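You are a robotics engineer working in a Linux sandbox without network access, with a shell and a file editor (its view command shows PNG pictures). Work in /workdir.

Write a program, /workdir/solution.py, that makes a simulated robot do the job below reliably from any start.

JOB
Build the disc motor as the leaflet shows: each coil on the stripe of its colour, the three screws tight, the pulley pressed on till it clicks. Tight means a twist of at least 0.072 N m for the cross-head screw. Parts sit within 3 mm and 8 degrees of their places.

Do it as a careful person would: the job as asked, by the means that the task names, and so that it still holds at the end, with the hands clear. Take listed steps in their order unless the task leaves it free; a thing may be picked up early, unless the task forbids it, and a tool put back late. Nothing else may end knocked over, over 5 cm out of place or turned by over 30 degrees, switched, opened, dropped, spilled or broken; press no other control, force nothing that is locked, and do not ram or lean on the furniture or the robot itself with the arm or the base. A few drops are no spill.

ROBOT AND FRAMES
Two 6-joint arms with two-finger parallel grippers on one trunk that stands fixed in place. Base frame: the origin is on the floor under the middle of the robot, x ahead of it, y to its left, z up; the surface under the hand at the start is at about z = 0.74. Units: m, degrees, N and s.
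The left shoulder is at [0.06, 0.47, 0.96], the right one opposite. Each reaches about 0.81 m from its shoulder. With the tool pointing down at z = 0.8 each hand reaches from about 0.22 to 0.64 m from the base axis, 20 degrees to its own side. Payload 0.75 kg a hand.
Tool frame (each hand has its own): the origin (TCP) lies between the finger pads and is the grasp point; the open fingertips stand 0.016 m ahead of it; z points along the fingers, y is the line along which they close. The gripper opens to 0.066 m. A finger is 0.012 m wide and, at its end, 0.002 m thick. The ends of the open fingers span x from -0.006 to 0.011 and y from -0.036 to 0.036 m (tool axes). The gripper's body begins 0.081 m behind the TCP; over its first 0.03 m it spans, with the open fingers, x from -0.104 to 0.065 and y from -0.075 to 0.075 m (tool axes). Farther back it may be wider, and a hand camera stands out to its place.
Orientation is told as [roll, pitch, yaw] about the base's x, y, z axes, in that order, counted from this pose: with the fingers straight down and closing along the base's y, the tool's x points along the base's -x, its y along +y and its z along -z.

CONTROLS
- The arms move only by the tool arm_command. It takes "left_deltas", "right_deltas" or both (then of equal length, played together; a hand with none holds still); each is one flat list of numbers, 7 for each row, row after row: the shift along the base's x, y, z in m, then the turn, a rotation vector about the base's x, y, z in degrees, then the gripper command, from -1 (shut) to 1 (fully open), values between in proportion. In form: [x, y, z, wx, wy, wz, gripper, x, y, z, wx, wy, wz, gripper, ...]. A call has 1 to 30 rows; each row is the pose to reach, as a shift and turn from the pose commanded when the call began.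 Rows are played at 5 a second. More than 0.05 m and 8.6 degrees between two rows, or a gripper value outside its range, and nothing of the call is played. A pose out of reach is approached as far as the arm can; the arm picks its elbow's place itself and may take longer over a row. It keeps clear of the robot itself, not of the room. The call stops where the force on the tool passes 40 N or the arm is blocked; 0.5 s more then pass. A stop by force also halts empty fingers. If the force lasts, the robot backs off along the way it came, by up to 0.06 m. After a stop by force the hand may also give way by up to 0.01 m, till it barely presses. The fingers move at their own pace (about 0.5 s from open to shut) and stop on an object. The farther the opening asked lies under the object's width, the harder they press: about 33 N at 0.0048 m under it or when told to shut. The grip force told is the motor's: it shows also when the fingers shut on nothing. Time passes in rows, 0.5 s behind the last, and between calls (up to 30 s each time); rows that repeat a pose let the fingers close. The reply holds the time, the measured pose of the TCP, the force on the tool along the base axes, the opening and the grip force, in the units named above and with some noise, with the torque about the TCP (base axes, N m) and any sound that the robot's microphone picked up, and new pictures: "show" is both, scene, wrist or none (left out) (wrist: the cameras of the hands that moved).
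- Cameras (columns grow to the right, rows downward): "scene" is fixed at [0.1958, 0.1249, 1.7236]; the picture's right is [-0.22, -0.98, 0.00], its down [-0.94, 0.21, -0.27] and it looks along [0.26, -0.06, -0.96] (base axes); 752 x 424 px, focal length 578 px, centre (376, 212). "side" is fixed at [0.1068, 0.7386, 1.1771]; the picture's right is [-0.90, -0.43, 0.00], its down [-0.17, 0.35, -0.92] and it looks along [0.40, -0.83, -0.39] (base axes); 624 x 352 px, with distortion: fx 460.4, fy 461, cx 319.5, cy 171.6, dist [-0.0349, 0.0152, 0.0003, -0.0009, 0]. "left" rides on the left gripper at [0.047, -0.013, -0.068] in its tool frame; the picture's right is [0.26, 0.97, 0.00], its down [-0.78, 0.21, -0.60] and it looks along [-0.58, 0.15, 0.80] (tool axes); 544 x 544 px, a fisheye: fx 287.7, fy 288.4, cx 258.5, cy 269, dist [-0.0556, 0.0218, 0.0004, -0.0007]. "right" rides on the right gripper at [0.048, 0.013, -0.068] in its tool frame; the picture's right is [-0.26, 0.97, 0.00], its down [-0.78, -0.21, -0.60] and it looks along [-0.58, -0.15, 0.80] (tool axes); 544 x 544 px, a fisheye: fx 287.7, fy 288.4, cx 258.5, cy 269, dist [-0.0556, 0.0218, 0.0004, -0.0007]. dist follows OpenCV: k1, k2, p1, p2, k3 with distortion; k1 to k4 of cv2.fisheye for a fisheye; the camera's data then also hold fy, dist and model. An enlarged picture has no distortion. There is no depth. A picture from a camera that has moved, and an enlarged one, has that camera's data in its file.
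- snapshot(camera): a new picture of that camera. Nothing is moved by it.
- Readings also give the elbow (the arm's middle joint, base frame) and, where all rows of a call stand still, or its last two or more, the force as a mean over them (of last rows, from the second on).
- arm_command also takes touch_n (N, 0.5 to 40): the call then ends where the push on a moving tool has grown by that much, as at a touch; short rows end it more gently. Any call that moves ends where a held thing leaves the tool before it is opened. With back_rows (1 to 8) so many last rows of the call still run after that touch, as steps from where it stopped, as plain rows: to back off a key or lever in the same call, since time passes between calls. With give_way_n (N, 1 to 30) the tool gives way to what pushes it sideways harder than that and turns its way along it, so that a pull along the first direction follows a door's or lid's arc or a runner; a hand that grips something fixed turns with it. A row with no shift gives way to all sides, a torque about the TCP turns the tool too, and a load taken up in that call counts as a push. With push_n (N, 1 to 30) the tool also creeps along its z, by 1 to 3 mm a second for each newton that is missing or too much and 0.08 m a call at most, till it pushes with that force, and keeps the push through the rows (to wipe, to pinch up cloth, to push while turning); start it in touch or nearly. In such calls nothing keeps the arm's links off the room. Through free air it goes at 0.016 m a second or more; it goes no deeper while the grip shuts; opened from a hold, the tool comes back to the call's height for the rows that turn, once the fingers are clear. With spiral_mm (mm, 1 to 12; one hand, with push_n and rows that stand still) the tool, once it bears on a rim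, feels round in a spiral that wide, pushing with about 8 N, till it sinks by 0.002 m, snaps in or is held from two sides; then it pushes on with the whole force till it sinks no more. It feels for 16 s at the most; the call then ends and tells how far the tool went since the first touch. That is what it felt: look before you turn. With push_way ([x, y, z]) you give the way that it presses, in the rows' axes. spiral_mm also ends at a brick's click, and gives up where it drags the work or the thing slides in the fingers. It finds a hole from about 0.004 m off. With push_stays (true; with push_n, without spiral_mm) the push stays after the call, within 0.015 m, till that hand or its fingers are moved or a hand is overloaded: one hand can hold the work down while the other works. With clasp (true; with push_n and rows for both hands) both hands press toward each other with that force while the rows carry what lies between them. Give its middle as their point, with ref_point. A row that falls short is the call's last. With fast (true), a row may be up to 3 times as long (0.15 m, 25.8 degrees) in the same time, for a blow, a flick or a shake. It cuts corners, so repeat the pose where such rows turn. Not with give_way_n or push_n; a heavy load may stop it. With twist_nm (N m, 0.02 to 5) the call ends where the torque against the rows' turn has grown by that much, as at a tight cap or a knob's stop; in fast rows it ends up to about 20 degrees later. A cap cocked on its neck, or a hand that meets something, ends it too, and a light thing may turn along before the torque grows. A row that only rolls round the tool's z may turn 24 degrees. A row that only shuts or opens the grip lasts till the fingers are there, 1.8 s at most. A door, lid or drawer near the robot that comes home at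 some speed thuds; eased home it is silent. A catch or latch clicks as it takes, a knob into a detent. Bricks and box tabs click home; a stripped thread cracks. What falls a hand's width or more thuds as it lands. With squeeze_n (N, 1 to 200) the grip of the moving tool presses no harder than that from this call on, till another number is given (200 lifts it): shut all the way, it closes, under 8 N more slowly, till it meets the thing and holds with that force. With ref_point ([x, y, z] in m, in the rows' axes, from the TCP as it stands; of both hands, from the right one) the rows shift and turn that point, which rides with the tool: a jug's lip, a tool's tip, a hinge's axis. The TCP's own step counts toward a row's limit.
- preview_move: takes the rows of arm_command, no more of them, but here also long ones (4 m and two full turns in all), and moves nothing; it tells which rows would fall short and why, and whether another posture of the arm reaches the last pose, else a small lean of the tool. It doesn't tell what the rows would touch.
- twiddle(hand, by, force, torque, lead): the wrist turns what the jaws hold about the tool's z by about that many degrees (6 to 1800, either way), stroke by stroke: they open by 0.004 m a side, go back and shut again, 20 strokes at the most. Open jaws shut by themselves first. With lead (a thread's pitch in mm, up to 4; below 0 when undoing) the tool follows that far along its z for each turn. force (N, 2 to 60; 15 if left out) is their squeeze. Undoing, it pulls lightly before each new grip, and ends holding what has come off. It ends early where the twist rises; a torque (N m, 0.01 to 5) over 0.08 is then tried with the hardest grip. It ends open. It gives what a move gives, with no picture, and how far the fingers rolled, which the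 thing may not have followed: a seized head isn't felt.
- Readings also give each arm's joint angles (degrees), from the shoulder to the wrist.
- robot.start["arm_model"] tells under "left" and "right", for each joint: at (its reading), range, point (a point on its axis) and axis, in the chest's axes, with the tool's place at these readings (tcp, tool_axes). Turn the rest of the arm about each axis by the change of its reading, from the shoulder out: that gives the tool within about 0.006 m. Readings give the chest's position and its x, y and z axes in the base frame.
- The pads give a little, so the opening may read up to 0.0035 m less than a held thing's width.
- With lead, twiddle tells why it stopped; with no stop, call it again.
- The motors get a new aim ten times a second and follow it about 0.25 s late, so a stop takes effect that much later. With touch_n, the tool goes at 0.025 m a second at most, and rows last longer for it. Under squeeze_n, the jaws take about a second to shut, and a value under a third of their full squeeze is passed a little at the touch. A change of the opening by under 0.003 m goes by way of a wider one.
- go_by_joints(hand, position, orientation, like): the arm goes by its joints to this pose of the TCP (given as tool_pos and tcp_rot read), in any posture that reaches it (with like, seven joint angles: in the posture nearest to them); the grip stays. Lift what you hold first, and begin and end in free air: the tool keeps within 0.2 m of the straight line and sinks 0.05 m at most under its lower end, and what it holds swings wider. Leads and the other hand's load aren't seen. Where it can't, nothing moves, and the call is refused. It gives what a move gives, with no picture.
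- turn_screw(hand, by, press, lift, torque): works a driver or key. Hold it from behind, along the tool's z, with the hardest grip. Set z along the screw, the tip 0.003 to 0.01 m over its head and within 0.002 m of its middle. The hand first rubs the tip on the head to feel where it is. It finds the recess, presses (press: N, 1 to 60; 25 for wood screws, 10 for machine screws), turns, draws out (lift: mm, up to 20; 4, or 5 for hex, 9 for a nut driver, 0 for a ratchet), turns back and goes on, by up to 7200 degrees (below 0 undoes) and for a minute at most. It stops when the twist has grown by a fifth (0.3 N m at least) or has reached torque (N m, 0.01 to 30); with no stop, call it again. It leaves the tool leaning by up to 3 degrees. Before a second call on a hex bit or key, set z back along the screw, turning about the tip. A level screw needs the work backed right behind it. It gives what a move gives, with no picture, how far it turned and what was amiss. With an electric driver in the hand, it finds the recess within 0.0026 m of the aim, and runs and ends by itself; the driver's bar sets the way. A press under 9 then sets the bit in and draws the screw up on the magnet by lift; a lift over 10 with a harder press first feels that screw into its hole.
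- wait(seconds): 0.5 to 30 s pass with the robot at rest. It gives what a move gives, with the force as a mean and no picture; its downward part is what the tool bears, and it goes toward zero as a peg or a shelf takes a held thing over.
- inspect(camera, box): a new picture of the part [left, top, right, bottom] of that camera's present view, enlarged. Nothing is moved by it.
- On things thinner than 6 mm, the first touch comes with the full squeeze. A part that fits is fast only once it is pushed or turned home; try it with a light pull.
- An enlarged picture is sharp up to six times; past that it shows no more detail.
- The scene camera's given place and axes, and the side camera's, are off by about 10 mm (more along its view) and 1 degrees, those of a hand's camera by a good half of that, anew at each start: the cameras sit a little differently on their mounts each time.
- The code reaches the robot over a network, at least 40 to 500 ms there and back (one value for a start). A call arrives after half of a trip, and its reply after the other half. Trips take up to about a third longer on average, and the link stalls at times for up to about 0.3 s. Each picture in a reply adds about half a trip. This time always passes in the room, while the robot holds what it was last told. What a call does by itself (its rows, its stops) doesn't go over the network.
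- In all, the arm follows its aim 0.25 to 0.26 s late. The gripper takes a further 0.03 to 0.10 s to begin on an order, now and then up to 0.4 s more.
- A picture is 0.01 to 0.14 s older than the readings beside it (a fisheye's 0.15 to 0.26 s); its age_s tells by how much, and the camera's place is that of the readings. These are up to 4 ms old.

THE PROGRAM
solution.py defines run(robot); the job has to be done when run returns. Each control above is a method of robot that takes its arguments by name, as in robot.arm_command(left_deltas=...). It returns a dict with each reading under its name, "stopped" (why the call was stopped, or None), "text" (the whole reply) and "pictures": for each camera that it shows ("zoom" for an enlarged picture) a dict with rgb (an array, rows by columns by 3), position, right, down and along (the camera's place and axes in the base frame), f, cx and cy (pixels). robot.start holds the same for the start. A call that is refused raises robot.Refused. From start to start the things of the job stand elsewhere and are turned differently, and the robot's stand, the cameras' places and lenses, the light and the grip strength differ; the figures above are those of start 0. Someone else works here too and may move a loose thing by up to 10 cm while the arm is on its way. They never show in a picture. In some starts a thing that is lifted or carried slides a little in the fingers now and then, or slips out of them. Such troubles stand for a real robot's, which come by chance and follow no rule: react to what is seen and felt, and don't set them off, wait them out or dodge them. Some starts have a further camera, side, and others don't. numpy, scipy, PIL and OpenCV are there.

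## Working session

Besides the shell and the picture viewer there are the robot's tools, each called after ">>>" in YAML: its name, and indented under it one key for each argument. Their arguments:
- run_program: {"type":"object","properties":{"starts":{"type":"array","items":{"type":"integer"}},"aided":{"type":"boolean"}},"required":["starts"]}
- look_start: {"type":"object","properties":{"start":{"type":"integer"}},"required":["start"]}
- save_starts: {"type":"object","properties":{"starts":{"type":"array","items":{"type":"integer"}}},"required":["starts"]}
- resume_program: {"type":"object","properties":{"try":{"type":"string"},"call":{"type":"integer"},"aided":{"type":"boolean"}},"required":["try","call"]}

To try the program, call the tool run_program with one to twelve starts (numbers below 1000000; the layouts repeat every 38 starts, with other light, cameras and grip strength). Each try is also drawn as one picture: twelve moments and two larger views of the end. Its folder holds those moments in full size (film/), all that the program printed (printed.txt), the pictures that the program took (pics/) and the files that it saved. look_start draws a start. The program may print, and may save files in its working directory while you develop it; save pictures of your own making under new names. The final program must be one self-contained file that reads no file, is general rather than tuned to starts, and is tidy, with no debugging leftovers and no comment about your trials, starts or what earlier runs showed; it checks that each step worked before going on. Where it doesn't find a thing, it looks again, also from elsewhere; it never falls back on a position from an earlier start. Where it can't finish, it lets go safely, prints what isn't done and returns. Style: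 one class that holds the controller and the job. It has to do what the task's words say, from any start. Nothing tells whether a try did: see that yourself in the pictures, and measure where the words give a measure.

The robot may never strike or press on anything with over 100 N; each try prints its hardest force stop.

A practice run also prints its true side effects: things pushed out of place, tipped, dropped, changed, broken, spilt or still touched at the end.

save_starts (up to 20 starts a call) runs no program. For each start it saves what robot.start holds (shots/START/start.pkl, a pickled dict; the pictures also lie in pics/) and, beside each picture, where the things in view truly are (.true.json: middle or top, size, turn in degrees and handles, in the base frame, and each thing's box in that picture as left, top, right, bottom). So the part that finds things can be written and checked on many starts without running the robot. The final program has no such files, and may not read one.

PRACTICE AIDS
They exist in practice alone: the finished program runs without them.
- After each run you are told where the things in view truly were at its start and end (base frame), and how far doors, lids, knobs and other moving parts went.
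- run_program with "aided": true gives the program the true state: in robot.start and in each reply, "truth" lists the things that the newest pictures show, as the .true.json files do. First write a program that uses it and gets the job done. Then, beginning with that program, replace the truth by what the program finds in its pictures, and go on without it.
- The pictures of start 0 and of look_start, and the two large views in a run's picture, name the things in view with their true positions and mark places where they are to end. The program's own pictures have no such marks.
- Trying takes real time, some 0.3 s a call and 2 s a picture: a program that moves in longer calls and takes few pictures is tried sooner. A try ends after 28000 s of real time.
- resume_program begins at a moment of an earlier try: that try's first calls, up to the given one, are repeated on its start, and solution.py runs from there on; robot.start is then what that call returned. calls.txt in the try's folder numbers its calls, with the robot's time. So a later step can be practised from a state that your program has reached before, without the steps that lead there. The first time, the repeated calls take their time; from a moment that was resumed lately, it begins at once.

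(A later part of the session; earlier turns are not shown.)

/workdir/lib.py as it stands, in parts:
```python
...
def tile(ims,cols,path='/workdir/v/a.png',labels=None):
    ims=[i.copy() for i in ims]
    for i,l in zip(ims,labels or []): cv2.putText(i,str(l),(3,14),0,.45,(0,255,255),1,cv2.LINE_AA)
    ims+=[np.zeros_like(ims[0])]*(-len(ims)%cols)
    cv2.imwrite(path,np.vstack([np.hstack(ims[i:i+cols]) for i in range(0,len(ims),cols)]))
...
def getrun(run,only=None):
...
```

```bash
cd /workdir && grep -v ' base ' runs/029_start0/notes.txt | cut -c1-200 | grep -v 'settle\|CHECKP' | head -260
```

```text
0 t0 start 0
37 t74 found rotor [-105.  272.   32.] [-0. -0.  1.]
37 t74 found plate [  25. -190.   15.] [0.   0.01 1.  ]
37 t74 found bearing [-125.  115.   13.] [ 0.02 -0.01  1.  ]
37 t74 found bearing [-65. 115.  12.] [0.02 0.03 1.  ]
37 t74 found pulley [ 27. 116.   8.] [-0.01 -0.    1.  ]
37 t74 found red coil [120. 104.   6.] [ 0.44 -0.01  0.9 ]
37 t74 found red coil [ 69. 382.   3.] [-0.01  0.02  1.  ]
37 t74 found yellow coil [119. -38.   6.] [ 0.46 -0.    0.89]
37 t74 found yellow coil [ 11. 214.  11.] [0.01 0.01 1.  ]
37 t74 found blue coil [ -88. -152.    9.] [-0.    0.01  1.  ]
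37 t74 found blue coil [-169.  143.   10.] [ 0.01 -0.02  1.  ]
37 t74 found sleeve [ 26. 299.   1.] [-0.03  1.    0.05]
37 t74 found screw [ -64. -256.   10.] [-0.09  0.05  0.99]
37 t74 found screw [-188. -174.   -0.] [ 0.04 -0.03  1.  ]
37 t74 found screw [-160. -141.    9.] [-0.04  0.03  1.  ]
37 t74 PLAN bearing right 1.94 [-125.  115.   13.] tilt 1 w 30 [ 60. -25.  47.   3.  56.   0.] [ 44. -28.  53.  -2.  54.  17.] the lower bearing
39 t104 examine bearing right 0.83 243 [ 0.45 -1.38 -0.47] [0. 0. 1.]
42 t109  at grip [ 0.29 -0.01 -0.39] [-0.23 -0.07 -0.29]
44 t112  gap 28.7 30
45 t112  hold 0.81 581 [-1.02 -0.31  0.07  0.86 -0.33 -0.19]
47 t116  hold 0.79 583 [-0.19  0.12 -0.22 -0.09 -0.12 -0.02]
48 t116  work 0.71 0.54 971 [-0.09  0.17  0.5   0.05 -0.21  0.01] [0.01 0.07 0.01]
51 t120  over True [1.42 1.34 4.63] [ 0.39 -0.11  0.08]
52 t122    dip [-0.87 -0.73 -3.58] [ 1.4 -0.7 -0.7]
57 t127  slot 0.81 422 [0.22 0.61 0.18] [-0.39 -0.13  0.43]
57 t127 PLAN blue coil right 0.47 [ -88. -152.    9.] tilt 0 w 23.8 [ 35. -46.  90.   4.  49.  31.] [ 47. -29.  51.  -4.  67. -70.] the blue coil at 210 degrees
59 t139 examine blue coil right 0.86 116 [-0.23  0.11  0.72] [-0.  0.  1.]
60 t142  at grip [0.57 0.07 0.78] [0.18 0.01 0.18]
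62 t145  gap 22.7 23.8
63 t145  hold 0.81 324 [ 0.2  -0.19 -0.52  0.07  0.1   0.09]
65 t152  hold 0.8 316 [-0.29  0.03  0.1   0.09 -0.22  0.05]
66 t152  work 0.78 0.74 994 [-0.38 -1.09 -0.36  0.16 -0.11 -0.  ] [-0.19 -0.28 -0.02]
70 t158  over True [0.6  0.35 2.35] [-0.43  0.4   0.07]
71 t159    dip [0.12 0.33 0.37] [5.5 6.6 1.8]
72 t160    dip [ 0.02  0.67 -2.4 ] [4.6 6.  0. ]
74 t162  hold 0.82 315 [-0.04  0.05 -0.04 -0.02 -0.03  0.  ]
75 t162  work 0.76 0.79 965 [-0.56 -1.06  0.34  0.33 -0.11  0.06] [-0.16 -0.13  0.26]
76 t164  over True [0.67 1.41 4.87] [-0.68  0.37 -0.  ]
77 t165    dip [-0.72 -0.32  0.57] [-9.4 -9.3 -0.8]
78 t166    dip [ 0.03  0.4  -0.74] [ 8.3  9.1 -0.1]
80 t167  hold 0.81 316 [ 0.08  0.    0.05 -0.01  0.03 -0.03]
81 t167  work 0.77 0.8 972 [-0.4  -1.17  0.14  0.31 -0.13  0.06] [-0.16 -0.14  0.25]
84 t171  over True [0.67 0.65 1.68] [-1.51  0.85  0.05]
85 t173    dip [ 0.2   0.92 -0.5 ] [6.4 7.3 0.4]
86 t174    dip [-0.12  0.86 -2.47] [-8.9 -7.9 -0.8]
88 t176  hold 0.8 315 [-0.08  0.02 -0.1   0.01 -0.01 -0.01]
89 t176  work 0.76 0.8 977 [-0.68 -1.21  0.24  0.31 -0.12  0.07] [-0.23 -0.14  0.24]
93 t181  over True [0.64 1.19 4.96] [0.09 0.01 0.1 ]
94 t182    dip [-0.32  0.32 -2.52] [ 5.9  5.9 -1.3]
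95 t184    low [ 0.43  1.35 13.71] [-2.  -1.8  0.5]
96 t185    low [0.8  1.92 9.67] [6.1 8.3 0.3]
97 t186    low [0.74 1.64 5.45] [ 8.2  8.7 -0.8]
98 t187    low [0.38 0.94 3.56] [10.2 10.8 -1.7]
99 t187  hold 0.78 315 [-0.02 -0.    0.08 -0.07  0.01 -0.05]
99 t187  in 3.47 1.35 2.29
104 t192  slot 0.77 278 [0.15 0.09 0.49] [-0.31 -1.24  0.47]
104 t192 PLAN blue coil right 4.22 [-169.  143.   10.] tilt 1 w 26 [ 58. -13.  27.  23.  75. -95.] [ 44. -27.  51.  -6.  45.  19.] the blue coil at 30 degrees
106 t204 examine blue coil right 0.66 112 [ 0.13 -0.8  -1.44] [ 0.01 -0.01  1.  ]
109 t210  at grip [1.   0.65 0.19] [-0.24 -0.29  0.11]
111 t213  gap 24.9 26
112 t213  hold 0.43 373 [-0.71 -0.03 -1.52 -0.16 -0.03 -0.22]
112 t213  hold 0.43 372 [-0.67  0.   -1.6  -0.23 -0.04 -0.19]
114 t222  hold 0.71 366 [-0.23 -0.24  0.72  0.5  -0.42  0.16]
115 t222  work 0.76 0.68 986 [-0.59 -0.64  0.28 -0.2   0.3  -0.1 ] [-0.17 -0.19  0.02]
119 t227  over True [0.98 0.93 5.74] [-0.05  0.24  0.36]
120 t228    dip [-0.35 -0.75 -0.59] [ 4.   4.2 -1.2]
121 t230    dip [-0.57 -0.51 -3.21] [ 2.8  1.9 -4.7]
122 t231    low [ 0.17 -0.26 12.1 ] [-3.7 -3.6 -1.2]
123 t232    low [0.18 0.13 8.43] [-4.7 -5.  -0.8]
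124 t233    low [0.45 0.47 4.45] [ 4.   3.4 -1.7]
125 t233  hold 0.72 366 [-0.13 -0.    0.05  0.17 -0.38  0.12]
125 t233  in 4.44 0.95 0.73
130 t239  slot 0.76 281 [0.47 0.13 0.46] [-0.05 -0.36  0.37]
130 t239 PLAN yellow coil left 5.66 [ 11. 214.  11.] tilt 0 w 23.8 [-35. -29.  56.  -6.  62.  53.] [-52. -45.  87.   0.  45. -11.] [-145.  180.    9.]
133 t256 examine yellow coil left 0.77 111 [ 0.63  0.75 -0.14] [0. 0. 1.]
134 t259  at grip [-0.74 -0.21 -0.11] [ 0.02 -0.12  0.04]
136 t263  gap 22.9 23.8
137 t263  hold 0.72 335 [-0.36  0.14 -0.63  0.04  0.38  0.13]
143 t274 PLAN red coil left 2.88 [ 69. 382.   3.] tilt 1 w 23.8 [-17. -34.  68.  -2.  52.  -1.] [-54. -31.  59.  -2.  53.   3.] [-105.   80.   10.]
145 t284 examine red coil left 0.83 110 [ 0.36  0.78 -0.38] [0. 0. 1.]
147 t288  at grip [-0.5   0.38 -0.52] [ 0.17  0.67 -0.12]
149 t292  gap 22.8 23.8
150 t292  hold 0.78 323 [ 0.25  0.05  0.02  0.11 -0.5  -0.14]
156 t303 PLAN red coil right 0.75 [-105.   80.    9.] tilt 0 w 23.8 [ 55. -22.  42.   6.  66. -67.] [ 42. -30.  54.  -3.  61.  45.] the red coil at 270 degrees
159 t318 examine red coil right 0.63 116 [ 0.9  -1.32 -1.77] [ 0.08 -0.12  0.99]
164 t326  at grip [2.16 0.49 1.69] [-0.55 -0.1   0.37]
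166 t329  gap 22.5 23.8
167 t329  hold 0.79 311 [-0.45 -0.12  0.09  0.57 -0.41 -0.04]
169 t338  hold 0.74 312 [ 0.14 -0.22  0.21  0.21 -0.06 -0.04]
170 t338  work 0.72 0.8 865 [-0.   -0.18 -0.27  0.06 -0.03  0.01] [ 0.01 -0.05 -0.06]
177 t347  over False [0.75 0.49 5.72] [-0.12 -0.14 -0.14]
178 t348    dip [-1.03 -0.53 -0.18] [-4.8 -3.7 -1.7]
179 t349    dip [-1.14 -0.51 -3.84] [ 6.8  5.9 -0.6]
180 t350    low [0.34 0.31 9.29] [-2.8 -2.3 -1.3]
181 t351    low [0.43 0.28 4.46] [-1.6 -2.4 -0.2]
182 t351  hold 0.76 308 [-0.26  0.05  0.1   0.07 -0.29 -0.09]
182 t351  in 4.36 1.02 1.55
187 t357  slot 0.74 286 [0.53 0.17 0.87] [0.59 0.12 0.22]
187 t357 PLAN yellow coil right 3.56 [-145.  180.    9.] tilt 0 w 27.9 [ 62. -18.  36.  11.  52. -27.] [ 44. -31.  58. -14.  45.  44.] the yellow coil at 330 degrees
189 t368 examine yellow coil right 0.83 116 [ 0.54 -2.15  0.75] [-0.01  0.    1.  ]
191 t373  at grip [-0.03  0.24  0.65] [-0.26 -0.06  0.16]
193 t376  gap 26.0 27.9
194 t376  hold 0.62 365 [-0.7  -0.13  0.3  -0.16 -0.48  0.07]
196 t382  hold 0.67 368 [ 0.12 -0.13  0.13  0.23  0.15  0.13]
197 t382  work 0.71 0.76 753 [ 0.45  0.11 -0.1  -0.04  0.1   0.3 ] [ 0.03 -0.02  0.13]
203 t390  over False [2.15 2.22 5.27] [ 0.79 -0.12  0.04]
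204 t391    dip [1.03 1.68 1.08] [-9.8 -9.2  1.5]
205 t392    dip [2.45 2.78 1.08] [5.  4.5 5.4]
207 t394  hold 0.67 368 [ 0.06 -0.05 -0.13  0.28  0.97  0.51]
208 t394  work 0.72 0.76 766 [ 0.8   0.13  0.   -0.03  0.07  0.32] [ 0.08 -0.05  0.09]
211 t398  over True [0.77 1.29 4.38] [ 0.32  1.03 -0.52]
212 t399    dip [-1.03 -0.73 -4.53] [ 0.7  0.6 -2.7]
213 t400    low [-0.85 -0.37  7.49] [-5.8 -7.3 -1.1]
214 t401    low [-0.49 -0.47  3.23] [-0.1 -0.1 -0.1]
215 t401  hold 0.65 367 [-0.05  0.13 -0.11  0.32 -0.35  0.14]
215 t401  in 3.34 0.27 2.25
220 t407  slot 0.74 287 [0.56 0.29 0.33] [ 0.61 -0.01  0.1 ]
220 t407 PLAN yellow coil right 7.12 [119. -38.   6.] tilt 27 w 26 [ 27. -16.  35.  29.  51. -22.] [ 34. -35.  71. -23.  33.  51.] [  75. -120.   13.]
222 t416 examine yellow coil right 0.72 115 [ 0.89  0.27 -0.73] [ 0.47 -0.02  0.88]
223 t419  at grip [ 0.45 -1.29 -0.24] [ 0.06  0.01 -0.04]
225 t423  gap 24.7 26
226 t423  hold 0.59 337 [ 0.18  0.64 -2.76 -2.75  0.56  3.59]
232 t434 PLAN yellow coil right 0.5 [  75. -120.    9.] tilt 0 w 23.8 [ 26. -26.  50.  11.  60. -67.] [ 47. -31.  56.   4.  53. -14.] the yellow coil at 150 degrees
234 t442 examine yellow coil right 0.82 111 [ 0.88 -1.6  -2.77] [ 0. -0.  1.]
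238 t449  at grip [ 0.29 -1.72  0.43] [-0.66 -0.15  0.43]
240 t452  gap 22.3 23.8
241 t452  hold 0.21 312 [-2.23 -0.55  4.01 -1.56 -8.33  0.04]
241 t452  hold 0.7 328 [-2.6   0.56 -5.31 -2.   -0.51  0.84]
243 t457  hold 0.67 326 [-0.35 -0.07  0.36 -0.06 -0.57  0.01]
244 t457  work 0.61 0.66 581 [ 0.68 -0.39  0.76  0.19 -0.3   0.09] [0.34 0.15 0.59]
251 t466  over False [1.6  0.39 3.32] [ 0.02 -0.04  0.12]
252 t467    dip [-0.07 -0.02 -4.92] [ 8.6  9.1 -0.8]
253 t469    low [-0.29 -0.05  8.5 ] [-2.6 -2.4 -0.8]
254 t470    low [0.11 0.01 4.52] [-7.5 -6.6 -2.1]
255 t470  hold 0.67 313 [ 0.08 -0.01 -0.14  0.12  0.17  0.37]
255 t470  in 4.64 0.18 1.14
260 t475  slot 0.76 280 [0.18 0.38 0.15] [ 0.35 -0.63  0.56]
260 t475 PLAN red coil left 17.95 [120. 104.   6.] tilt 26 w 23.8 [-45. -11.  33.  42.  40. 110.] [-67. -20.  53.  36.  94.  39.] [-145.  180.   13.]
264 t490 examine red coil left 0.8 118 [ 0.94 -0.21  2.25] [ 0.45 -0.01  0.89]
267 t495  at grip [-0.28 -0.66  0.04] [-0.46  0.28 -0.38]
269 t498  gap 22.9 23.8
270 t498  hold 0.74 333 [-0.34  0.16  0.61  1.72 -1.35 -0.51]
276 t511 PLAN red coil right 6.67 [-145.  180.    9.] tilt 0 w 23.8 [ 65. -14.  28.   1.  60.   3.] [ 50. -22.  40. -12.  61.  56.] the red coil at 90 degrees
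279 t523 examine red coil right 0.82 112 [ 0.11 -3.43  0.13] [0.   0.01 1.  ]
282 t528  at grip [ 0.12  0.1  -0.29] [-0.24 -0.07 -0.45]
284 t532  gap 22.9 23.8
285 t532  hold 0.71 352 [-0.72 -0.07 -0.77 -0.3  -0.39 -0.28]
287 t537  hold 0.7 348 [-0.34 -0.12  0.36  0.17 -0.39 -0.12]
288 t537  work 0.62 0.57 685 [ 1.16  0.6   0.13 -0.03 -0.16  0.23] [0.12 0.42 0.46]
291 t541  over True [0.85 0.96 4.34] [-0.15  0.39 -0.  ]
292 t543    dip [-0.53 -1.01 -2.59] [ 4.8  5.3 -0.9]
293 t544    low [-0.28 -0.53 10.53] [-1.3 -2.5 -0.6]
294 t545    low [-0.33 -0.55  5.28] [-10.7 -11.4  -0.9]
295 t546    low [-0.38 -0.67  1.59] [11.6 13.5 -2.3]
296 t546  hold 0.73 296 [ 0.06 -0.07  0.1   0.09  0.11  0.05]
296 t546  in 1.48 0.61 1.85
301 t552  slot 0.76 264 [0.75 0.1  0.79] [0.66 0.13 0.14]
301 t552 PLAN rotor left 4.92 [-105.  272.   32.] tilt 0 w 7.6 [-27. -41.  74. -27.  84. 138.] [-53. -24.  39.   6.  42. -14.] the rotor
305 t564 examine rotor left 0.74 214 [ 0.43 -0.6  -0.71] [ 0. -0.  1.]
306 t567  at grip [ 0.5   0.21 -0.98] [ 0.21 -0.13  0.04]
308 t570  gap 8.5 7.6
309 t570  hold 0.4 526 [-1.26 -0.01 -0.74  1.99 -0.91  2.4 ]
309 t570  hold 0.41 527 [-1.27  0.01 -0.8   2.55 -0.92  3.13]
311 t583  hold 0.44 525 [ 0.48  0.04  0.19 -0.33  0.09 -0.65]
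311 t583  hold 0.44 524 [ 0.47  0.04  0.17 -0.29  0.08 -0.55]
312 t583  work 0.61 0.43 560 [ 1.11  0.27 -0.73 -0.03 -0.22  0.18] [ 0.47 -0.   -0.53]
318 t592  over True [ 1.09 -0.34  4.08] [0.17 0.16 0.04]
319 t593    dip [0.39 0.83 1.03] [-7.6  8.7 -0.8]
320 t594    dip [0.53 0.16 0.55] [-5.9  7.1  0.7]
322 t596  hold 0.45 526 [ 1.16  0.08 -0.55 -0.31  1.85 -0.04]
322 t596  hold 0.45 525 [ 1.15  0.07 -0.58 -0.32  1.86 -0.03]
323 t596  work 0.62 0.55 615 [ 0.18  1.13 -0.19  0.35  0.24  0.15] [-0.54  0.89  0.01]
327 t603  over True [ 1.01 -1.47  4.46] [-0.27 -0.13  0.19]
328 t604    dip [-0.53  0.27 -0.94] [-11.1  13.6  -2.1]
329 t605    dip [-1.86  1.55 -8.24] [ 5.4 -6.9 -4. ]
330 t605  hold 0.45 506 [-1.51  0.1   0.9  -0.08 -2.67  0.21]
330 t605  hold 0.45 506 [-1.5   0.1   0.89 -0.07 -2.66  0.22]
330 t605  in 0.86 0.55 1.45
335 t613  slot 0.75 389 [-0.38  0.51  0.5 ] [0.41 0.82 0.24]
335 t613 PLAN sleeve left 6.76 [ 26. 299.   1.] tilt 87 w 18 [-12. -34.  83. -63.  48. -59.] [-57. -25.  49.  38.  32. -57.] the sleeve
338 t621 examine sleeve left 0.57 163 [-0.38 -2.7  -0.78] [ 0.04 -0.97  0.24]
338 t621 PLAN sleeve left 6.42 [ 26. 296.   1.] tilt 105 w 18 [-37. -15.  36.  21.  91.  42.] [-57. -25.  49.  38.  32. -57.] the sleeve
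341 t630 examine sleeve left 0.77 188 [ 0.5   4.57 -3.27] [-0.05  0.99  0.09]
341 t630 PLAN sleeve left 6.55 [ 26. 301.   1.] tilt 84 w 18 [-12. -35.  83. -60.  47. -63.] [-57. -25.  49.  38.  32. -57.] the sleeve
344 t640 examine sleeve left 0.64 182 [-0.16 -4.24 -2.3 ] [ 0.03 -0.98  0.2 ]
344 t640 PLAN sleeve left 7.24 [ 26. 297.   1.] tilt 102 w 18 [-38. -12.  31.  23.  95.  42.] [-57. -25.  49.  38.  32. -57.] the sleeve
347 t653 examine sleeve left 0.66 162 [ 0.68  4.22 -3.04] [-0.05  0.99  0.16]
347 t653 PLAN sleeve left 5.36 [ 27. 301.   1.] tilt 80 w 18 [-12. -35.  83. -61.  47. -62.] [-53. -26.  48.  10.  30. -18.] the sleeve
350 t662 examine sleeve left 0.6 163 [-0.96 -5.19 -2.89] [ 0.05 -0.97  0.24]
350 t662 PLAN sleeve left 6.63 [ 26. 296.   1.] tilt 104 w 18 [-38. -14.  34.  22.  92.  42.] [-57. -25.  49.  38.  32. -57.] the sleeve
353 t671 examine sleeve left 0.8 143 [ 0.99  3.56 -1.2 ] [-0.04  1.    0.03]
353 t671 PLAN sleeve left 6.5 [ 27. 300.   1.] tilt 84 w 18 [-13. -35.  83. -59.  47. -64.] [-57. -25.  49.  38.  32. -57.] the sleeve
356 t680 examine sleeve left 0.63 163 [-1.37 -4.18 -2.62] [ 0.04 -0.97  0.23]
356 t680 PLAN sleeve left 6.78 [ 26. 296.   1.] tilt 103 w 18 [-38. -13.  33.  22.  93.  42.] [-57. -25.  49.  38.  32. -57.] the sleeve
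359 t689 examine sleeve left 0.71 163 [ 0.17  4.72 -3.55] [-0.04  0.99  0.14]
359 t689 PLAN sleeve left 5.48 [ 26. 301.   1.] tilt 81 w 18 [-11. -34.  83. -63.  48. -60.] [-53. -26.  48.  10.  30. -18.] the sleeve
362 t697 examine sleeve left 0.6 162 [-0.06 -5.33 -2.12] [ 0.05 -0.96  0.26]
362 t697 PLAN sleeve left 6.34 [ 26. 296.   1.] tilt 105 w 18 [-37. -15.  36.  21.  90.  42.] [-57. -25.  49.  38.  32. -57.] the sleeve
365 t706 examine sleeve left 0.78 174 [ 0.88  3.4  -0.84] [-0.05  1.    0.07]
365 t706 PLAN sleeve left 6.64 [ 27. 300.   0.] tilt 85 w 18 [-12. -34.  83. -62.  47. -62.] [-57. -25.  49.  38.  32. -57.] the sleeve
368 t716 examine sleeve left 0.59 162 [-1.53 -3.59 -2.95] [ 0.05 -0.97  0.24]
368 t716 PLAN sleeve left 6.52 [ 25. 296.   1.] tilt 104 w 18 [-37. -14.  35.  21.  92.  42.] [-57. -25.  49.  38.  32. -57.] the sleeve
371 t724 examine sleeve left 0.76 163 [ 1.11  4.27 -2.11] [-0.05  0.99  0.1 ]
371 t724 PLAN sleeve left 6.54 [ 27. 300.   1.] tilt 84 w 18 [-12. -35.  83. -60.  47. -63.] [-57. -25.  49.  38.  32. -57.] the sleeve
374 t733 examine sleeve left 0.63 163 [-1.21 -4.01 -2.69] [ 0.04 -0.97  0.23]
374 t733 PLAN sleeve left 6.6 [ 26. 297.   1.] tilt 104 w 18 [-37. -14.  34.  22.  92.  42.] [-57. -25.  49.  38.  32. -57.] the sleeve
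377 t742 examine sleeve left 0.77 174 [ 1.14  3.1  -1.48] [-0.06  0.99  0.09]
377 t742 PLAN sleeve left 6.53 [ 27. 300.   1.] tilt 84 w 18 [-12. -35.  83. -60.  47. -63.] [-57. -25.  49.  38.  32. -57.] the sleeve
380 t751 examine sleeve left 0.64 162 [-1.5  -3.62 -2.18] [ 0.06 -0.97  0.22]
380 t751 PLAN sleeve left 6.91 [ 25. 296.   1.] tilt 103 w 18 [-38. -13.  33.  22.  94.  42.] [-57. -25.  49.  38.  32. -57.] the sleeve
383 t760 examine sleeve left 0.8 144 [ 0.57  3.37 -3.24] [-0.04  1.    0.02]
```

```bash
cd /workdir && grep -v ' base ' runs/029_start1/notes.txt | cut -c1-200 | grep -v 'settle\|CHECKP\| low \| hold ' | head -260
```

```text
0 t0 start 1
37 t83 found rotor [-59. 270.  30.] [-0. -0.  1.]
37 t83 found plate [  25. -190.   14.] [-0.  0.  1.]
37 t83 found bearing [-65. 115.  13.] [0.06 0.02 1.  ]
37 t83 found bearing [-124.  114.   10.] [-0.16 -0.07  0.98]
37 t83 found pulley [-188.  139.    0.] [-0.  0.  1.]
37 t83 found red coil [119.  63.   6.] [0.48 0.03 0.88]
37 t83 found red coil [ 33. 273.  11.] [-0.   -0.01  1.  ]
37 t83 found yellow coil [134. 263.   6.] [ 0.99  0.1  -0.02]
37 t83 found yellow coil [ 49. 378.   1.] [0.01 0.01 1.  ]
37 t83 found blue coil [-122.  171.   10.] [ 0. -0.  1.]
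37 t83 found blue coil [120. 182.   6.] [0.4  0.01 0.92]
37 t83 found sleeve [ -52. -133.    6.] [-0.01  0.02  1.  ]
37 t83 found screw [-83. 150.   9.] [-0.06  0.02  1.  ]
37 t83 found screw [-164. -138.    9.] [-0.01  0.02  1.  ]
37 t83 found screw [ 95. -44.  10.] [-0.07  0.02  1.  ]
37 t83 PLAN bearing right 0.64 [-124.  114.   10.] tilt 10 w 30 [ 58. -38.  74. -12.  47.   4.] [ 37. -32.  60.  -4.  62.   4.] the lower bearing
39 t115 examine bearing right 0.87 243 [-1.67  0.85  2.97] [0. 0. 1.]
39 t115 PLAN bearing right 0.55 [-125.  115.   13.] tilt 0 w 30 [ 56. -33.  63.  -4.  61.  -4.] [ 37. -32.  60.  -4.  62.   4.] the lower bearing
41 t120 examine bearing right 0.81 244 [ 0.07  0.09 -0.01] [ 0.01 -0.    1.  ]
42 t123  at grip [-0.81  0.54  0.12] [-0.1   0.02  0.19]
44 t126  gap 28.8 30
48 t131  work 0.74 0.77 915 [-0.06  0.46  0.19  0.04 -0.12  0.01] [ 0.07 -0.04  0.05]
51 t136  over True [1.09 1.12 3.44] [ 0.16 -0.11  0.14]
52 t138    dip [-0.09 -0.43 -3.08] [ 0.  -0.6  0. ]
57 t144  slot 0.81 430 [0.21 0.26 0.25] [-0.26  0.18  0.7 ]
57 t144 PLAN blue coil right 0.35 [-122.  171.   10.] tilt 0 w 23.8 [ 58. -26.  51.  -1.  62. -31.] [ 36. -40.  75.   2.  57. -90.] the blue coil at 210 degrees
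59 t158 examine blue coil right 0.5 113 [ 0.95  5.49 -4.93] [-0.07 -0.18  0.98]
59 t158 PLAN blue coil right 0.19 [-121.  177.   12.] tilt 11 w 23.8 [ 59. -31.  59.  -4.  51. -29.] [ 38. -40.  74.  -4.  57. -85.] the blue coil at 210 degrees
61 t170 examine blue coil right 0.5 114 [-0.44  0.26 -7.52] [ 0.02 -0.17  0.99]
62 t174  at grip [-0.25  1.6   1.09] [-0.08 -0.17  0.18]
64 t177  gap 20.8 23.8
68 t182  work 0.78 0.81 933 [-0.69 -0.1   0.32  0.06 -0.27 -0.1 ] [-0.01 -0.01 -0.05]
70 t186  over True [2.46 1.26 6.32] [ 0.21 -0.42 -0.02]
71 t187    dip [ 1.14 -0.24 -1.06] [-2.1 -1.4 -1.3]
72 t189    dip [ 0.84 -0.17 -5.29] [-1.   0.  -1.2]
75 t191  in 4.5 0.85 1.37
80 t198  slot 0.81 281 [0.73 0.21 0.33] [-0.95 -0.36  0.71]
80 t198 PLAN yellow coil left 2.29 [ 49. 378.   1.] tilt 0 w 23.8 [-28. -28.  56.  -4.  61.  60.] [-59. -31.  59.   0.  58.  19.] [-145.  180.    9.]
83 t217 examine yellow coil left 0.86 114 [0.72 0.02 1.58] [ 0. -0.  1.]
84 t221  at grip [0.17 1.14 1.17] [-0.11 -0.03  0.08]
86 t225  gap 23.0 23.8
93 t240 PLAN yellow coil right 0.2 [-145.  180.    9.] tilt 0 w 23.8 [ 60. -27.  51.  -0.  63. -46.] [ 40. -39.  71.  -2.  54. -24.] the yellow coil at 150 degrees
96 t259 examine yellow coil right 0.83 110 [ 1.48 -0.74  0.94] [-0. -0.  1.]
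97 t262  at grip [1.08 0.32 0.47] [-0.08 -0.16  0.21]
99 t266  gap 23.1 23.8
103 t271  work 0.77 0.83 944 [-0.58 -0.14  0.27 -0.13 -0.05  0.02] [ 0.04 -0.05  0.09]
106 t276  over True [1.39 0.68 2.44] [ 0.01 -0.12 -0.08]
107 t278    dip [ 0.44 -0.01 -3.59] [-2.5 -2.5 -1.6]
111 t282  in 5.35 1.17 1.71
116 t288  slot 0.76 277 [0.41 0.14 0.2 ] [-0.52 -0.08  0.17]
116 t288 PLAN red coil left 3.08 [ 33. 273.  11.] tilt 0 w 23.8 [-35. -23.  45. -12.  62.  64.] [-59. -34.  66.   1.  49.   4.] [-145.  180.   10.]
119 t308 examine red coil left 0.75 112 [ 0.72  0.01 -0.1 ] [ 0. -0.  1.]
121 t313  at grip [ 1.04  0.53 -0.18] [ 0.05 -0.13 -0.22]
123 t316  gap 23.0 23.8
130 t330 PLAN red coil right 0.28 [-145.  180.    9.] tilt 0 w 23.8 [ 60. -26.  50.   1.  65. -62.] [ 34. -40.  73.  -8.  53.  34.] the red coil at 270 degrees
133 t346 examine red coil right 0.56 117 [-0.89  1.98 -3.59] [ 0.13 -0.11  0.99]
133 t346 PLAN red coil right 0.32 [-146.  182.   11.] tilt 9 w 23.8 [ 58. -25.  48.   6.  66. -67.] [ 33. -37.  68.  -4.  60.  31.] the red coil at 270 degrees
135 t353 examine red coil right 0.55 109 [ 0.06  1.07 -6.36] [ 0.04 -0.15  0.99]
135 t353 PLAN red coil right 0.28 [-144.  179.    9.] tilt 0 w 23.8 [ 60. -26.  50.   1.  65. -62.] [ 34. -40.  73.  -8.  53.  34.] the red coil at 270 degrees
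137 t362 examine red coil right 0.55 112 [-1.5   4.35 -4.2 ] [ 0.02 -0.18  0.98]
137 t362 PLAN red coil right 0.09 [-145.  183.   12.] tilt 10 w 23.8 [ 60. -30.  59.   3.  54. -64.] [ 33. -37.  68.  -4.  60.  31.] the red coil at 270 degrees
139 t371 examine red coil right 0.56 113 [ 0.1   0.77 -6.92] [ 0.03 -0.15  0.99]
141 t376  at grip [ 0.36 -1.71 -0.64] [-0.35  0.18 -0.05]
143 t379  gap 21.1 23.8
147 t388  work 0.7 0.76 895 [-0.26 -0.18  0.14  0.05  0.07  0.12] [ 0.   -0.11 -0.  ]
148 t390  over True [1.36 0.82 5.44] [-0.2  -0.3  -0.27]
149 t392    dip [-0.44 -0.2  -1.07] [-2.6 -2.6 -0.4]
150 t393    dip [-0.59 -0.32 -5.4 ] [-5.1 -3.9 -0.8]
153 t396  in 3.05 0.2 1.51
158 t403  slot 0.79 277 [0.78 0.43 0.36] [-0.27 -0.14  0.44]
158 t403 PLAN red coil right 7.77 [119.  63.   6.] tilt 28 w 26 [ 28. -12.  29.  24.  58. 156.] [ -9. -25.  55.  14.  86.  31.] [  35. -320.    3.]
160 t418 examine red coil right 0.58 110 [-0.42  1.59 -2.46] [ 0.4  -0.11  0.91]
160 t418 PLAN red coil right 6.82 [119.  65.   5.] tilt 24 w 26 [ 27. -15.  36.  30.  53. 150.] [ -9. -25.  55.  14.  86.  31.] [  35. -320.    2.]
162 t427 examine red coil right 0.61 113 [-0.94  0.59 -1.47] [ 0.48 -0.13  0.87]
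165 t433  at grip [ 0.59 -1.25 -0.04] [ 0.09 -0.53  0.53]
167 t437  gap 25.1 26
174 t452 PLAN red coil right 0.13 [  35. -320.    0.] tilt 0 w 23.8 [ -2. -42.  85.   1.  45. -49.] [ 41. -31.  57.  -8.  62.  40.] the red coil at 90 degrees
176 t462 examine red coil right 0.85 110 [3.93 1.15 1.37] [0.   0.01 1.  ]
178 t467  at grip [0.19 0.08 0.64] [ 0.08 -0.09 -0.2 ]
180 t470  gap 23.1 23.8
184 t476  work 0.66 0.74 903 [-0.14 -0.11  0.24 -0.04  0.   -0.08] [ 0.09 -0.    0.2 ]
189 t484  over True [1.93 1.15 5.04] [ 0.28 -0.6   0.14]
190 t486    dip [ 0.26 -0.8  -0.19] [ 7.5  6.8 -0.7]
191 t487    dip [ 0.5  -0.54 -2.  ] [4.1 2.6 1.1]
194 t489  work 0.67 0.78 887 [ 0.05 -0.03  0.19 -0.09 -0.01 -0.02] [-0.02  0.02  0.12]
195 t491  over True [1.53 1.1  4.5 ] [-0.27  0.02  0.15]
196 t492    dip [ 0.01 -0.64 -1.41] [-3.4 -2.5  0.6]
197 t494    dip [ 0.14 -0.56 -1.62] [-9.7 -8.3  0.5]
200 t495  work 0.66 0.74 917 [-0.23 -0.22  0.23 -0.03  0.02  0.  ] [-0.05 -0.05  0.25]
201 t498  over True [1.19 1.82 5.54] [-0.92  1.47 -0.18]
202 t499    dip [-0.43  0.02 -1.98] [-2.9 -3.8 -1.8]
203 t500    dip [-0.29 -0.07 -3.51] [ 0.  -0.2  0. ]
206 t503  in 4.38 0.34 3.22
211 t510  slot 0.78 285 [0.38 0.2  0.32] [-0.44 -0.17  0.45]
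211 t510 PLAN blue coil left 11.97 [120. 182.   6.] tilt 23 w 27.9 [-40. -11.  31.  -4.  31. -10.] [ -73.  -28.   64.   50.   62. -112.] [-145.  180.   13.]
214 t522 examine blue coil left 0.56 94 [ 2.78 -0.67 -2.73] [ 0.48 -0.04  0.88]
214 t522 PLAN blue coil left 17.57 [124. 181.   5.] tilt 28 w 27.9 [-40. -11.  31.  -4.  29.  19.] [ -71.  -24.   59.   44.   82. -130.] [-145.  240.   13.]
216 t533 examine blue coil left 0.57 79 [-3.91  2.79  1.66] [ 0.46 -0.03  0.89]
216 t533 PLAN blue coil left 12.63 [120. 184.   5.] tilt 28 w 26 [-39. -12.  32.  -6.  31.  -8.] [ -71.  -24.   59.   44.   82. -130.] [-145.  240.   13.]
218 t540 examine blue coil left 0.56 94 [ 3.42 -2.43 -1.81] [ 0.48 -0.04  0.88]
218 t540 PLAN blue coil left 17.31 [124. 181.   5.] tilt 28 w 27.9 [-40. -11.  31.  -3.  29.  18.] [ -71.  -24.   59.   44.   82. -130.] [-145.  240.   13.]
220 t553 examine blue coil left 0.59 86 [-2.62  1.04  0.91] [ 0.47 -0.02  0.88]
221 t556  at grip [ 0.3  -0.18  0.11] [0.12 0.19 0.22]
223 t560  gap 25.6 27.9
230 t576 PLAN blue coil right 0.97 [-145.  180.    9.] tilt 0 w 23.8 [ 61. -27.  53.  -2.  61. -18.] [ 35. -26.  46.   1.  71. -89.] the blue coil at 30 degrees
233 t589 examine blue coil right 0.54 115 [-6.55  4.39 -4.12] [-0.11 -0.16  0.98]
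233 t589 PLAN blue coil right 0.96 [-151.  185.   12.] tilt 10 w 23.8 [ 63. -32.  61.  -6.  51.  -8.] [ 37. -25.  45.  -4.  71. -86.] the blue coil at 30 degrees
235 t594 examine blue coil right 0.52 116 [ 0.53  0.85 -7.59] [-0.01 -0.17  0.99]
240 t603  at grip [-0.01  1.17  1.67] [ 0.15 -0.06  0.48]
242 t607  gap 21.2 23.8
246 t613  work 0.77 0.83 783 [-0.91 -0.23  0.34  0.04 -0.17 -0.02] [-0.02 -0.    0.12]
248 t617  over True [0.97 0.82 4.28] [-0.01  0.44 -0.12]
249 t619    dip [ 0.28  0.19 -0.76] [-8.8 -6.6  0.2]
250 t620    dip [ 0.58  0.05 -3.98] [10.6  6.5 -1.2]
254 t624  in 2.98 1.25 1.24
259 t631  slot 0.79 275 [0.74 0.36 0.42] [-0.81 -0.31  0.19]
259 t631 PLAN yellow coil left 63.83 [134. 263.   6.] tilt 91 w 27.9 [-45. -12.  35.  51.  50. -73.] [-32. -12.  31.  -6. 106. 166.] [-45. 380.   6.]
262 t645 examine yellow coil left 0.77 106 [-0.47  0.3  -1.08] [ 0.99  0.1  -0.01]
266 t652  at grip [ 0.01 -0.48  0.86] [-0.45  0.17  0.82]
268 t656  gap 26.5 27.9
276 t676 PLAN yellow coil left 16.21 [-45. 380.   5.] tilt 89 w 27.9 [-37. -47.  96.  12.  28. -27.] [-76. -25.  64.  60.  66.  58.] [-145.  180.   14.]
279 t688 examine yellow coil left 0.56 116 [0.76 1.61 0.09] [-0.96  0.29  0.01]
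280 t691 STOP/SOUND arm_command stopped in row 5 (left hand): the force on the tool passed its limit at 40 N (the readings are from after the stop); the commanded pose is now the measured one []
283 t695  at grip [0.2  0.48 0.54] [ 1.75 -2.78  1.52]
285 t698  gap 26.3 27.9
291 t712 STOP/SOUND arm_command None ['heard: thud']
293 t716 PLAN yellow coil right 0.43 [-145.  180.    9.] tilt 0 w 23.8 [ 60. -24.  47.   1.  68. -89.] [ 40. -39.  71.  -2.  54. -24.] the yellow coil at 150 degrees
297 t729 examine yellow coil right 0.26 155 [-9.84  2.49 -3.53] [0.52 0.47 0.71]
301 t739 found yellow coil [-159.  176.    9.] [0.   0.02 1.  ]
301 t739 PLAN yellow coil right 0.31 [-159.  176.    9.] tilt 1 w 23.8 [ 61. -26.  50.   1.  68. -90.] [ 40. -39.  71.  -2.  54. -24.] the yellow coil at 150 degrees
304 t749 examine yellow coil right 0.85 111 [-0.36 -0.51  0.81] [-0. -0.  1.]
307 t755  at grip [ 0.49  0.03 -0.7 ] [ 0.53 -0.19  0.18]
309 t759  gap 22.8 23.8
313 t766  work 0.7 0.76 752 [-0.83 -0.11  0.22 -0.03 -0.14 -0.06] [ 0.06 -0.05  0.1 ]
316 t771  over True [1.4  0.61 3.07] [ 0.01 -0.29  0.1 ]
317 t772    dip [ 0.49 -0.32 -2.77] [ 1.1  1.  -1.2]
320 t775  in 3.6 0.89 0.96
325 t782  slot 0.78 277 [-0.1   0.08  0.36] [-0.83 -0.55  1.02]
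325 t782 PLAN rotor right 3.69 [-59. 270.  30.] tilt 0 w 7.6 [ 58. -22.  35.  -2.  48.  -5.] [ 31. -51.  89.  26.  30. -55.] the rotor
327 t787 examine rotor right 0.85 216 [-0.23  0.66  0.61] [-0. -0.  1.]
329 t791  at grip [ 1.07 -1.02  0.09] [-0.   -0.32  0.25]
331 t795  gap 7.0 7.6
335 t803  work 0.67 0.72 580 [-0.99 -0.37  0.47 -0.08 -0.1  -0.15] [-0.3  -0.15  0.21]
341 t813  over False [3.3  0.95 2.77] [ 0.16 -1.11  1.68]
342 t814    dip [ 3.32  1.35 -0.43] [-5.3 -2.3 -0.2]
343 t816    dip [ 4.33  2.48 -0.52] [-8.8 -4.9  1.8]
346 t818  work 0.67 0.74 563 [-0.82 -0.43  0.42 -0.02 -0.2  -0.2 ] [-0.12 -0.13  0.22]
350 t826  over True [2.3  0.75 4.37] [ 0.13 -0.82  1.03]
351 t827    dip [-0.29 -1.46 -6.03] [ 4.1  3.  -3.9]
353 t828  in 0.05 1.56 0.32
358 t837  slot 0.76 394 [0.03 0.42 0.19] [-0.56 -0.38  0.67]
358 t837 PLAN sleeve right 0.03 [ -52. -133.    6.] tilt 1 w 18 [ 27. -48.  95.  -6.  44.  -7.] [ 37. -37.  59.  -4.  69.  19.] the sleeve
360 t842 examine sleeve right 0.76 239 [-0.25  0.59  0.36] [-0. -0.  1.]
364 t849  at grip [ 0.43 -0.99 -0.37] [-0.23 -0.93 -0.05]
366 t852  gap 16.9 18
370 t857  work 0.76 0.83 384 [-0.45 -0.05 -0.3  -0.15 -0.03  0.02] [-0.07 -0.1  -0.03]
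373 t862  over True [1.29 0.4  3.85] [ 0.09 -0.67 -0.21]
374 t864    dip [-0.56 -1.48 -7.49] [10.1  9.2 -1.6]
380 t871  in 9.88 0.62 1.74
385 t878  slot 0.52 328 [1.16 0.83 0.11] [ 0.67  0.01 -0.56]
```

```bash
cd /workdir && python3 - <<'EOF'
exec(open('lib.py').read())
ims=[];labs=[]
for run,ns in (('029_start0',(338,341,344,353)),('029_start2',(84,86,91,93,104,109,111,113))):
    L=getrun(run,ns)
    for v in L.views:
        ims.append(cv2.resize(((v.raw[...,::-1]/255.)**.75*255).astype('u1'),(400,400),interpolation=cv2.INTER_AREA)); labs.append('%s %d %s %s'%(run[-2:],v.n,v.why,v.raw.shape[:2]))
tile(ims,4,labels=labs)
EOF
```

```text
(no output)
```

View /workdir/v/a.png

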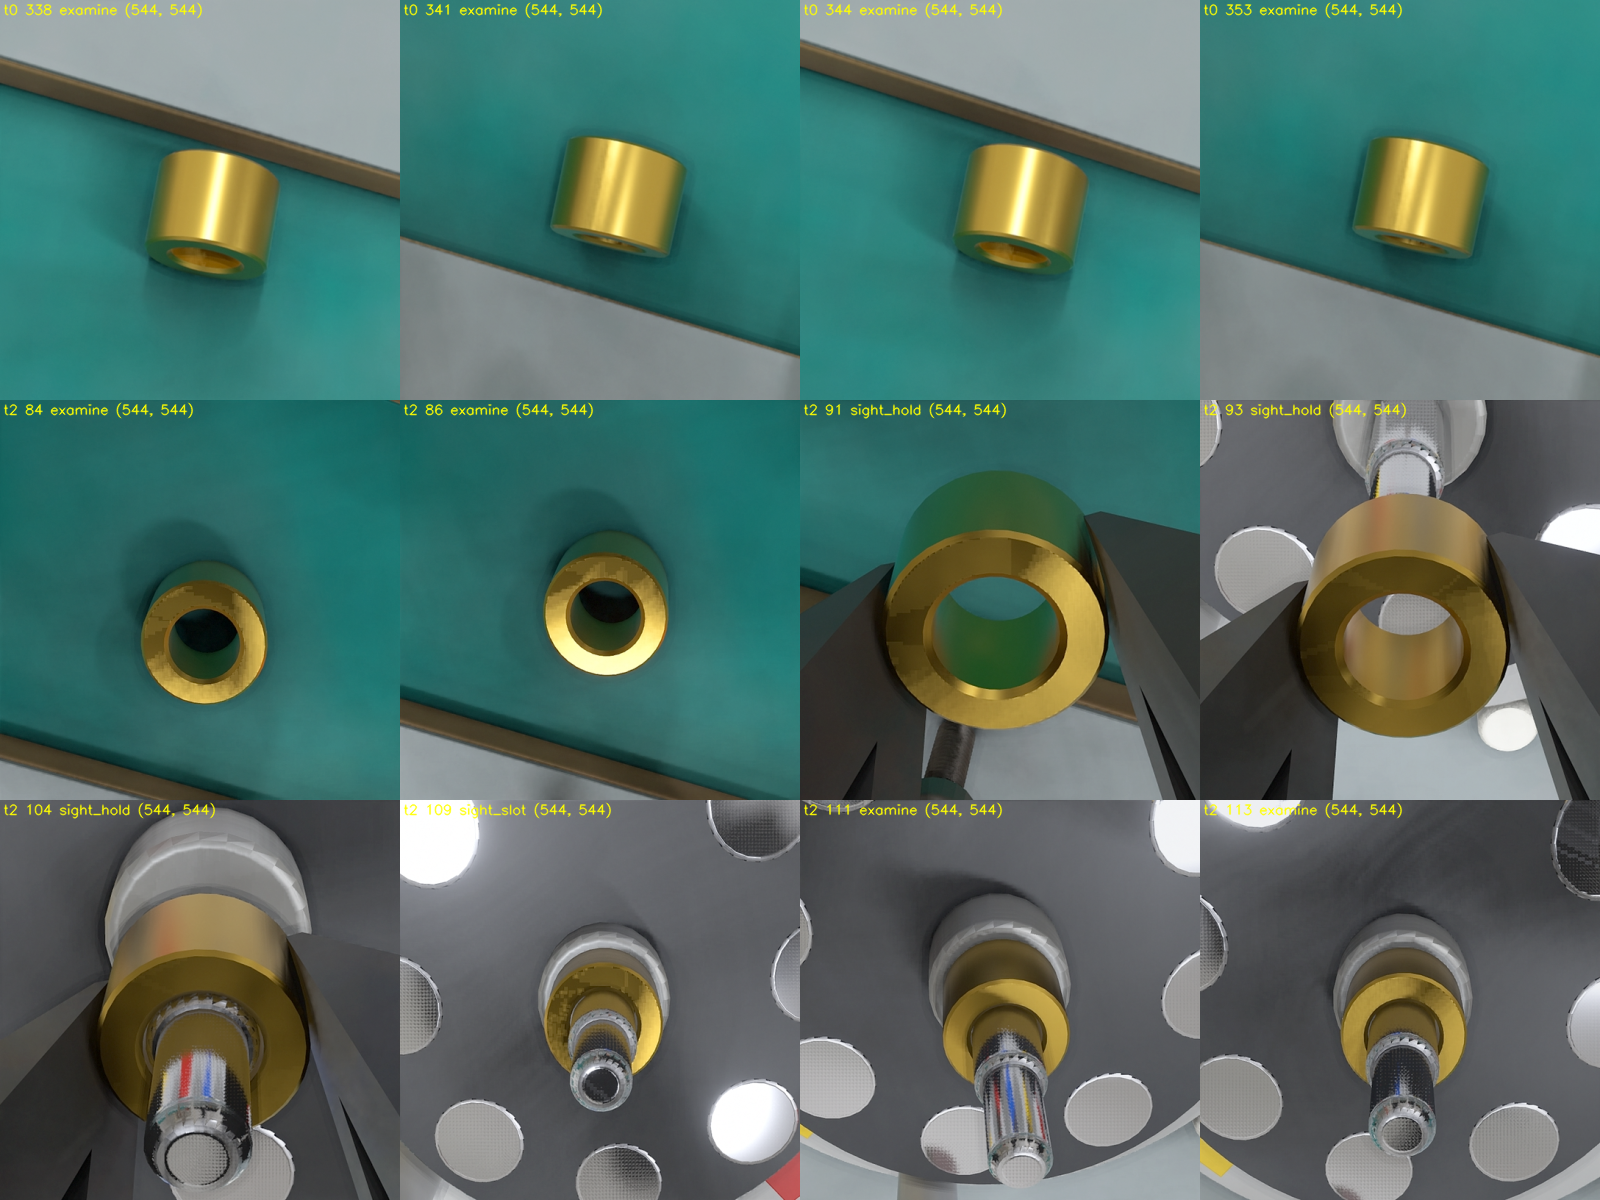

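```bash
cd /workdir && python3 - <<'EOF'
exec(open('lib.py').read())
ims=[];labs=[]
for run,ns in (('029_start2',(117,119,133,138)),('029_start1',(59,61,133,233,214,262,279,297))):
    L=getrun(run,ns)
    for v in L.views:
        ims.append(cv2.resize(((v.raw[...,::-1]/255.)**.75*255).astype('u1'),(400,400),interpolation=cv2.INTER_AREA)); labs.append('%s %d %s'%(run[-2:],v.n,v.why))
tile(ims,4,labels=labs)
L=getrun('029_start2',(113,))
for c in L.calls[112:117]:
    r=c[3]; print(c[0],c[1],{k:v for k,v in c[2].items() if 'deltas' not in k},r.get('right_tool_pos'),r.get('right_tcp_rot'),r.get('right_finger_gap'),r.get('right_finger_force'),r.get('right_wrist_force'))
EOF
```

```text
113 inspect {'camera': 'right', 'box': [187, 120, 327, 260]} None None None None None
114 arm_command {} [0.4842, -0.1705, 0.8195] [-1.0, 0.8, 34.9] 0.0321 0.0 [2.0, 1.2, -1.5]
115 arm_command {'squeeze_n': 200} [0.4842, -0.1705, 0.8195] [-1.0, 0.8, 34.9] 0.0168 19.5 [1.8, 1.5, -0.2]
116 arm_command {} [0.484, -0.1705, 0.8455] [-1.0, 1.1, 34.8] 0.007 20.0 [5.7, 4.9, -3.6]
117 inspect {'camera': 'right', 'box': [198, 170, 310, 282]} None None None None None
```

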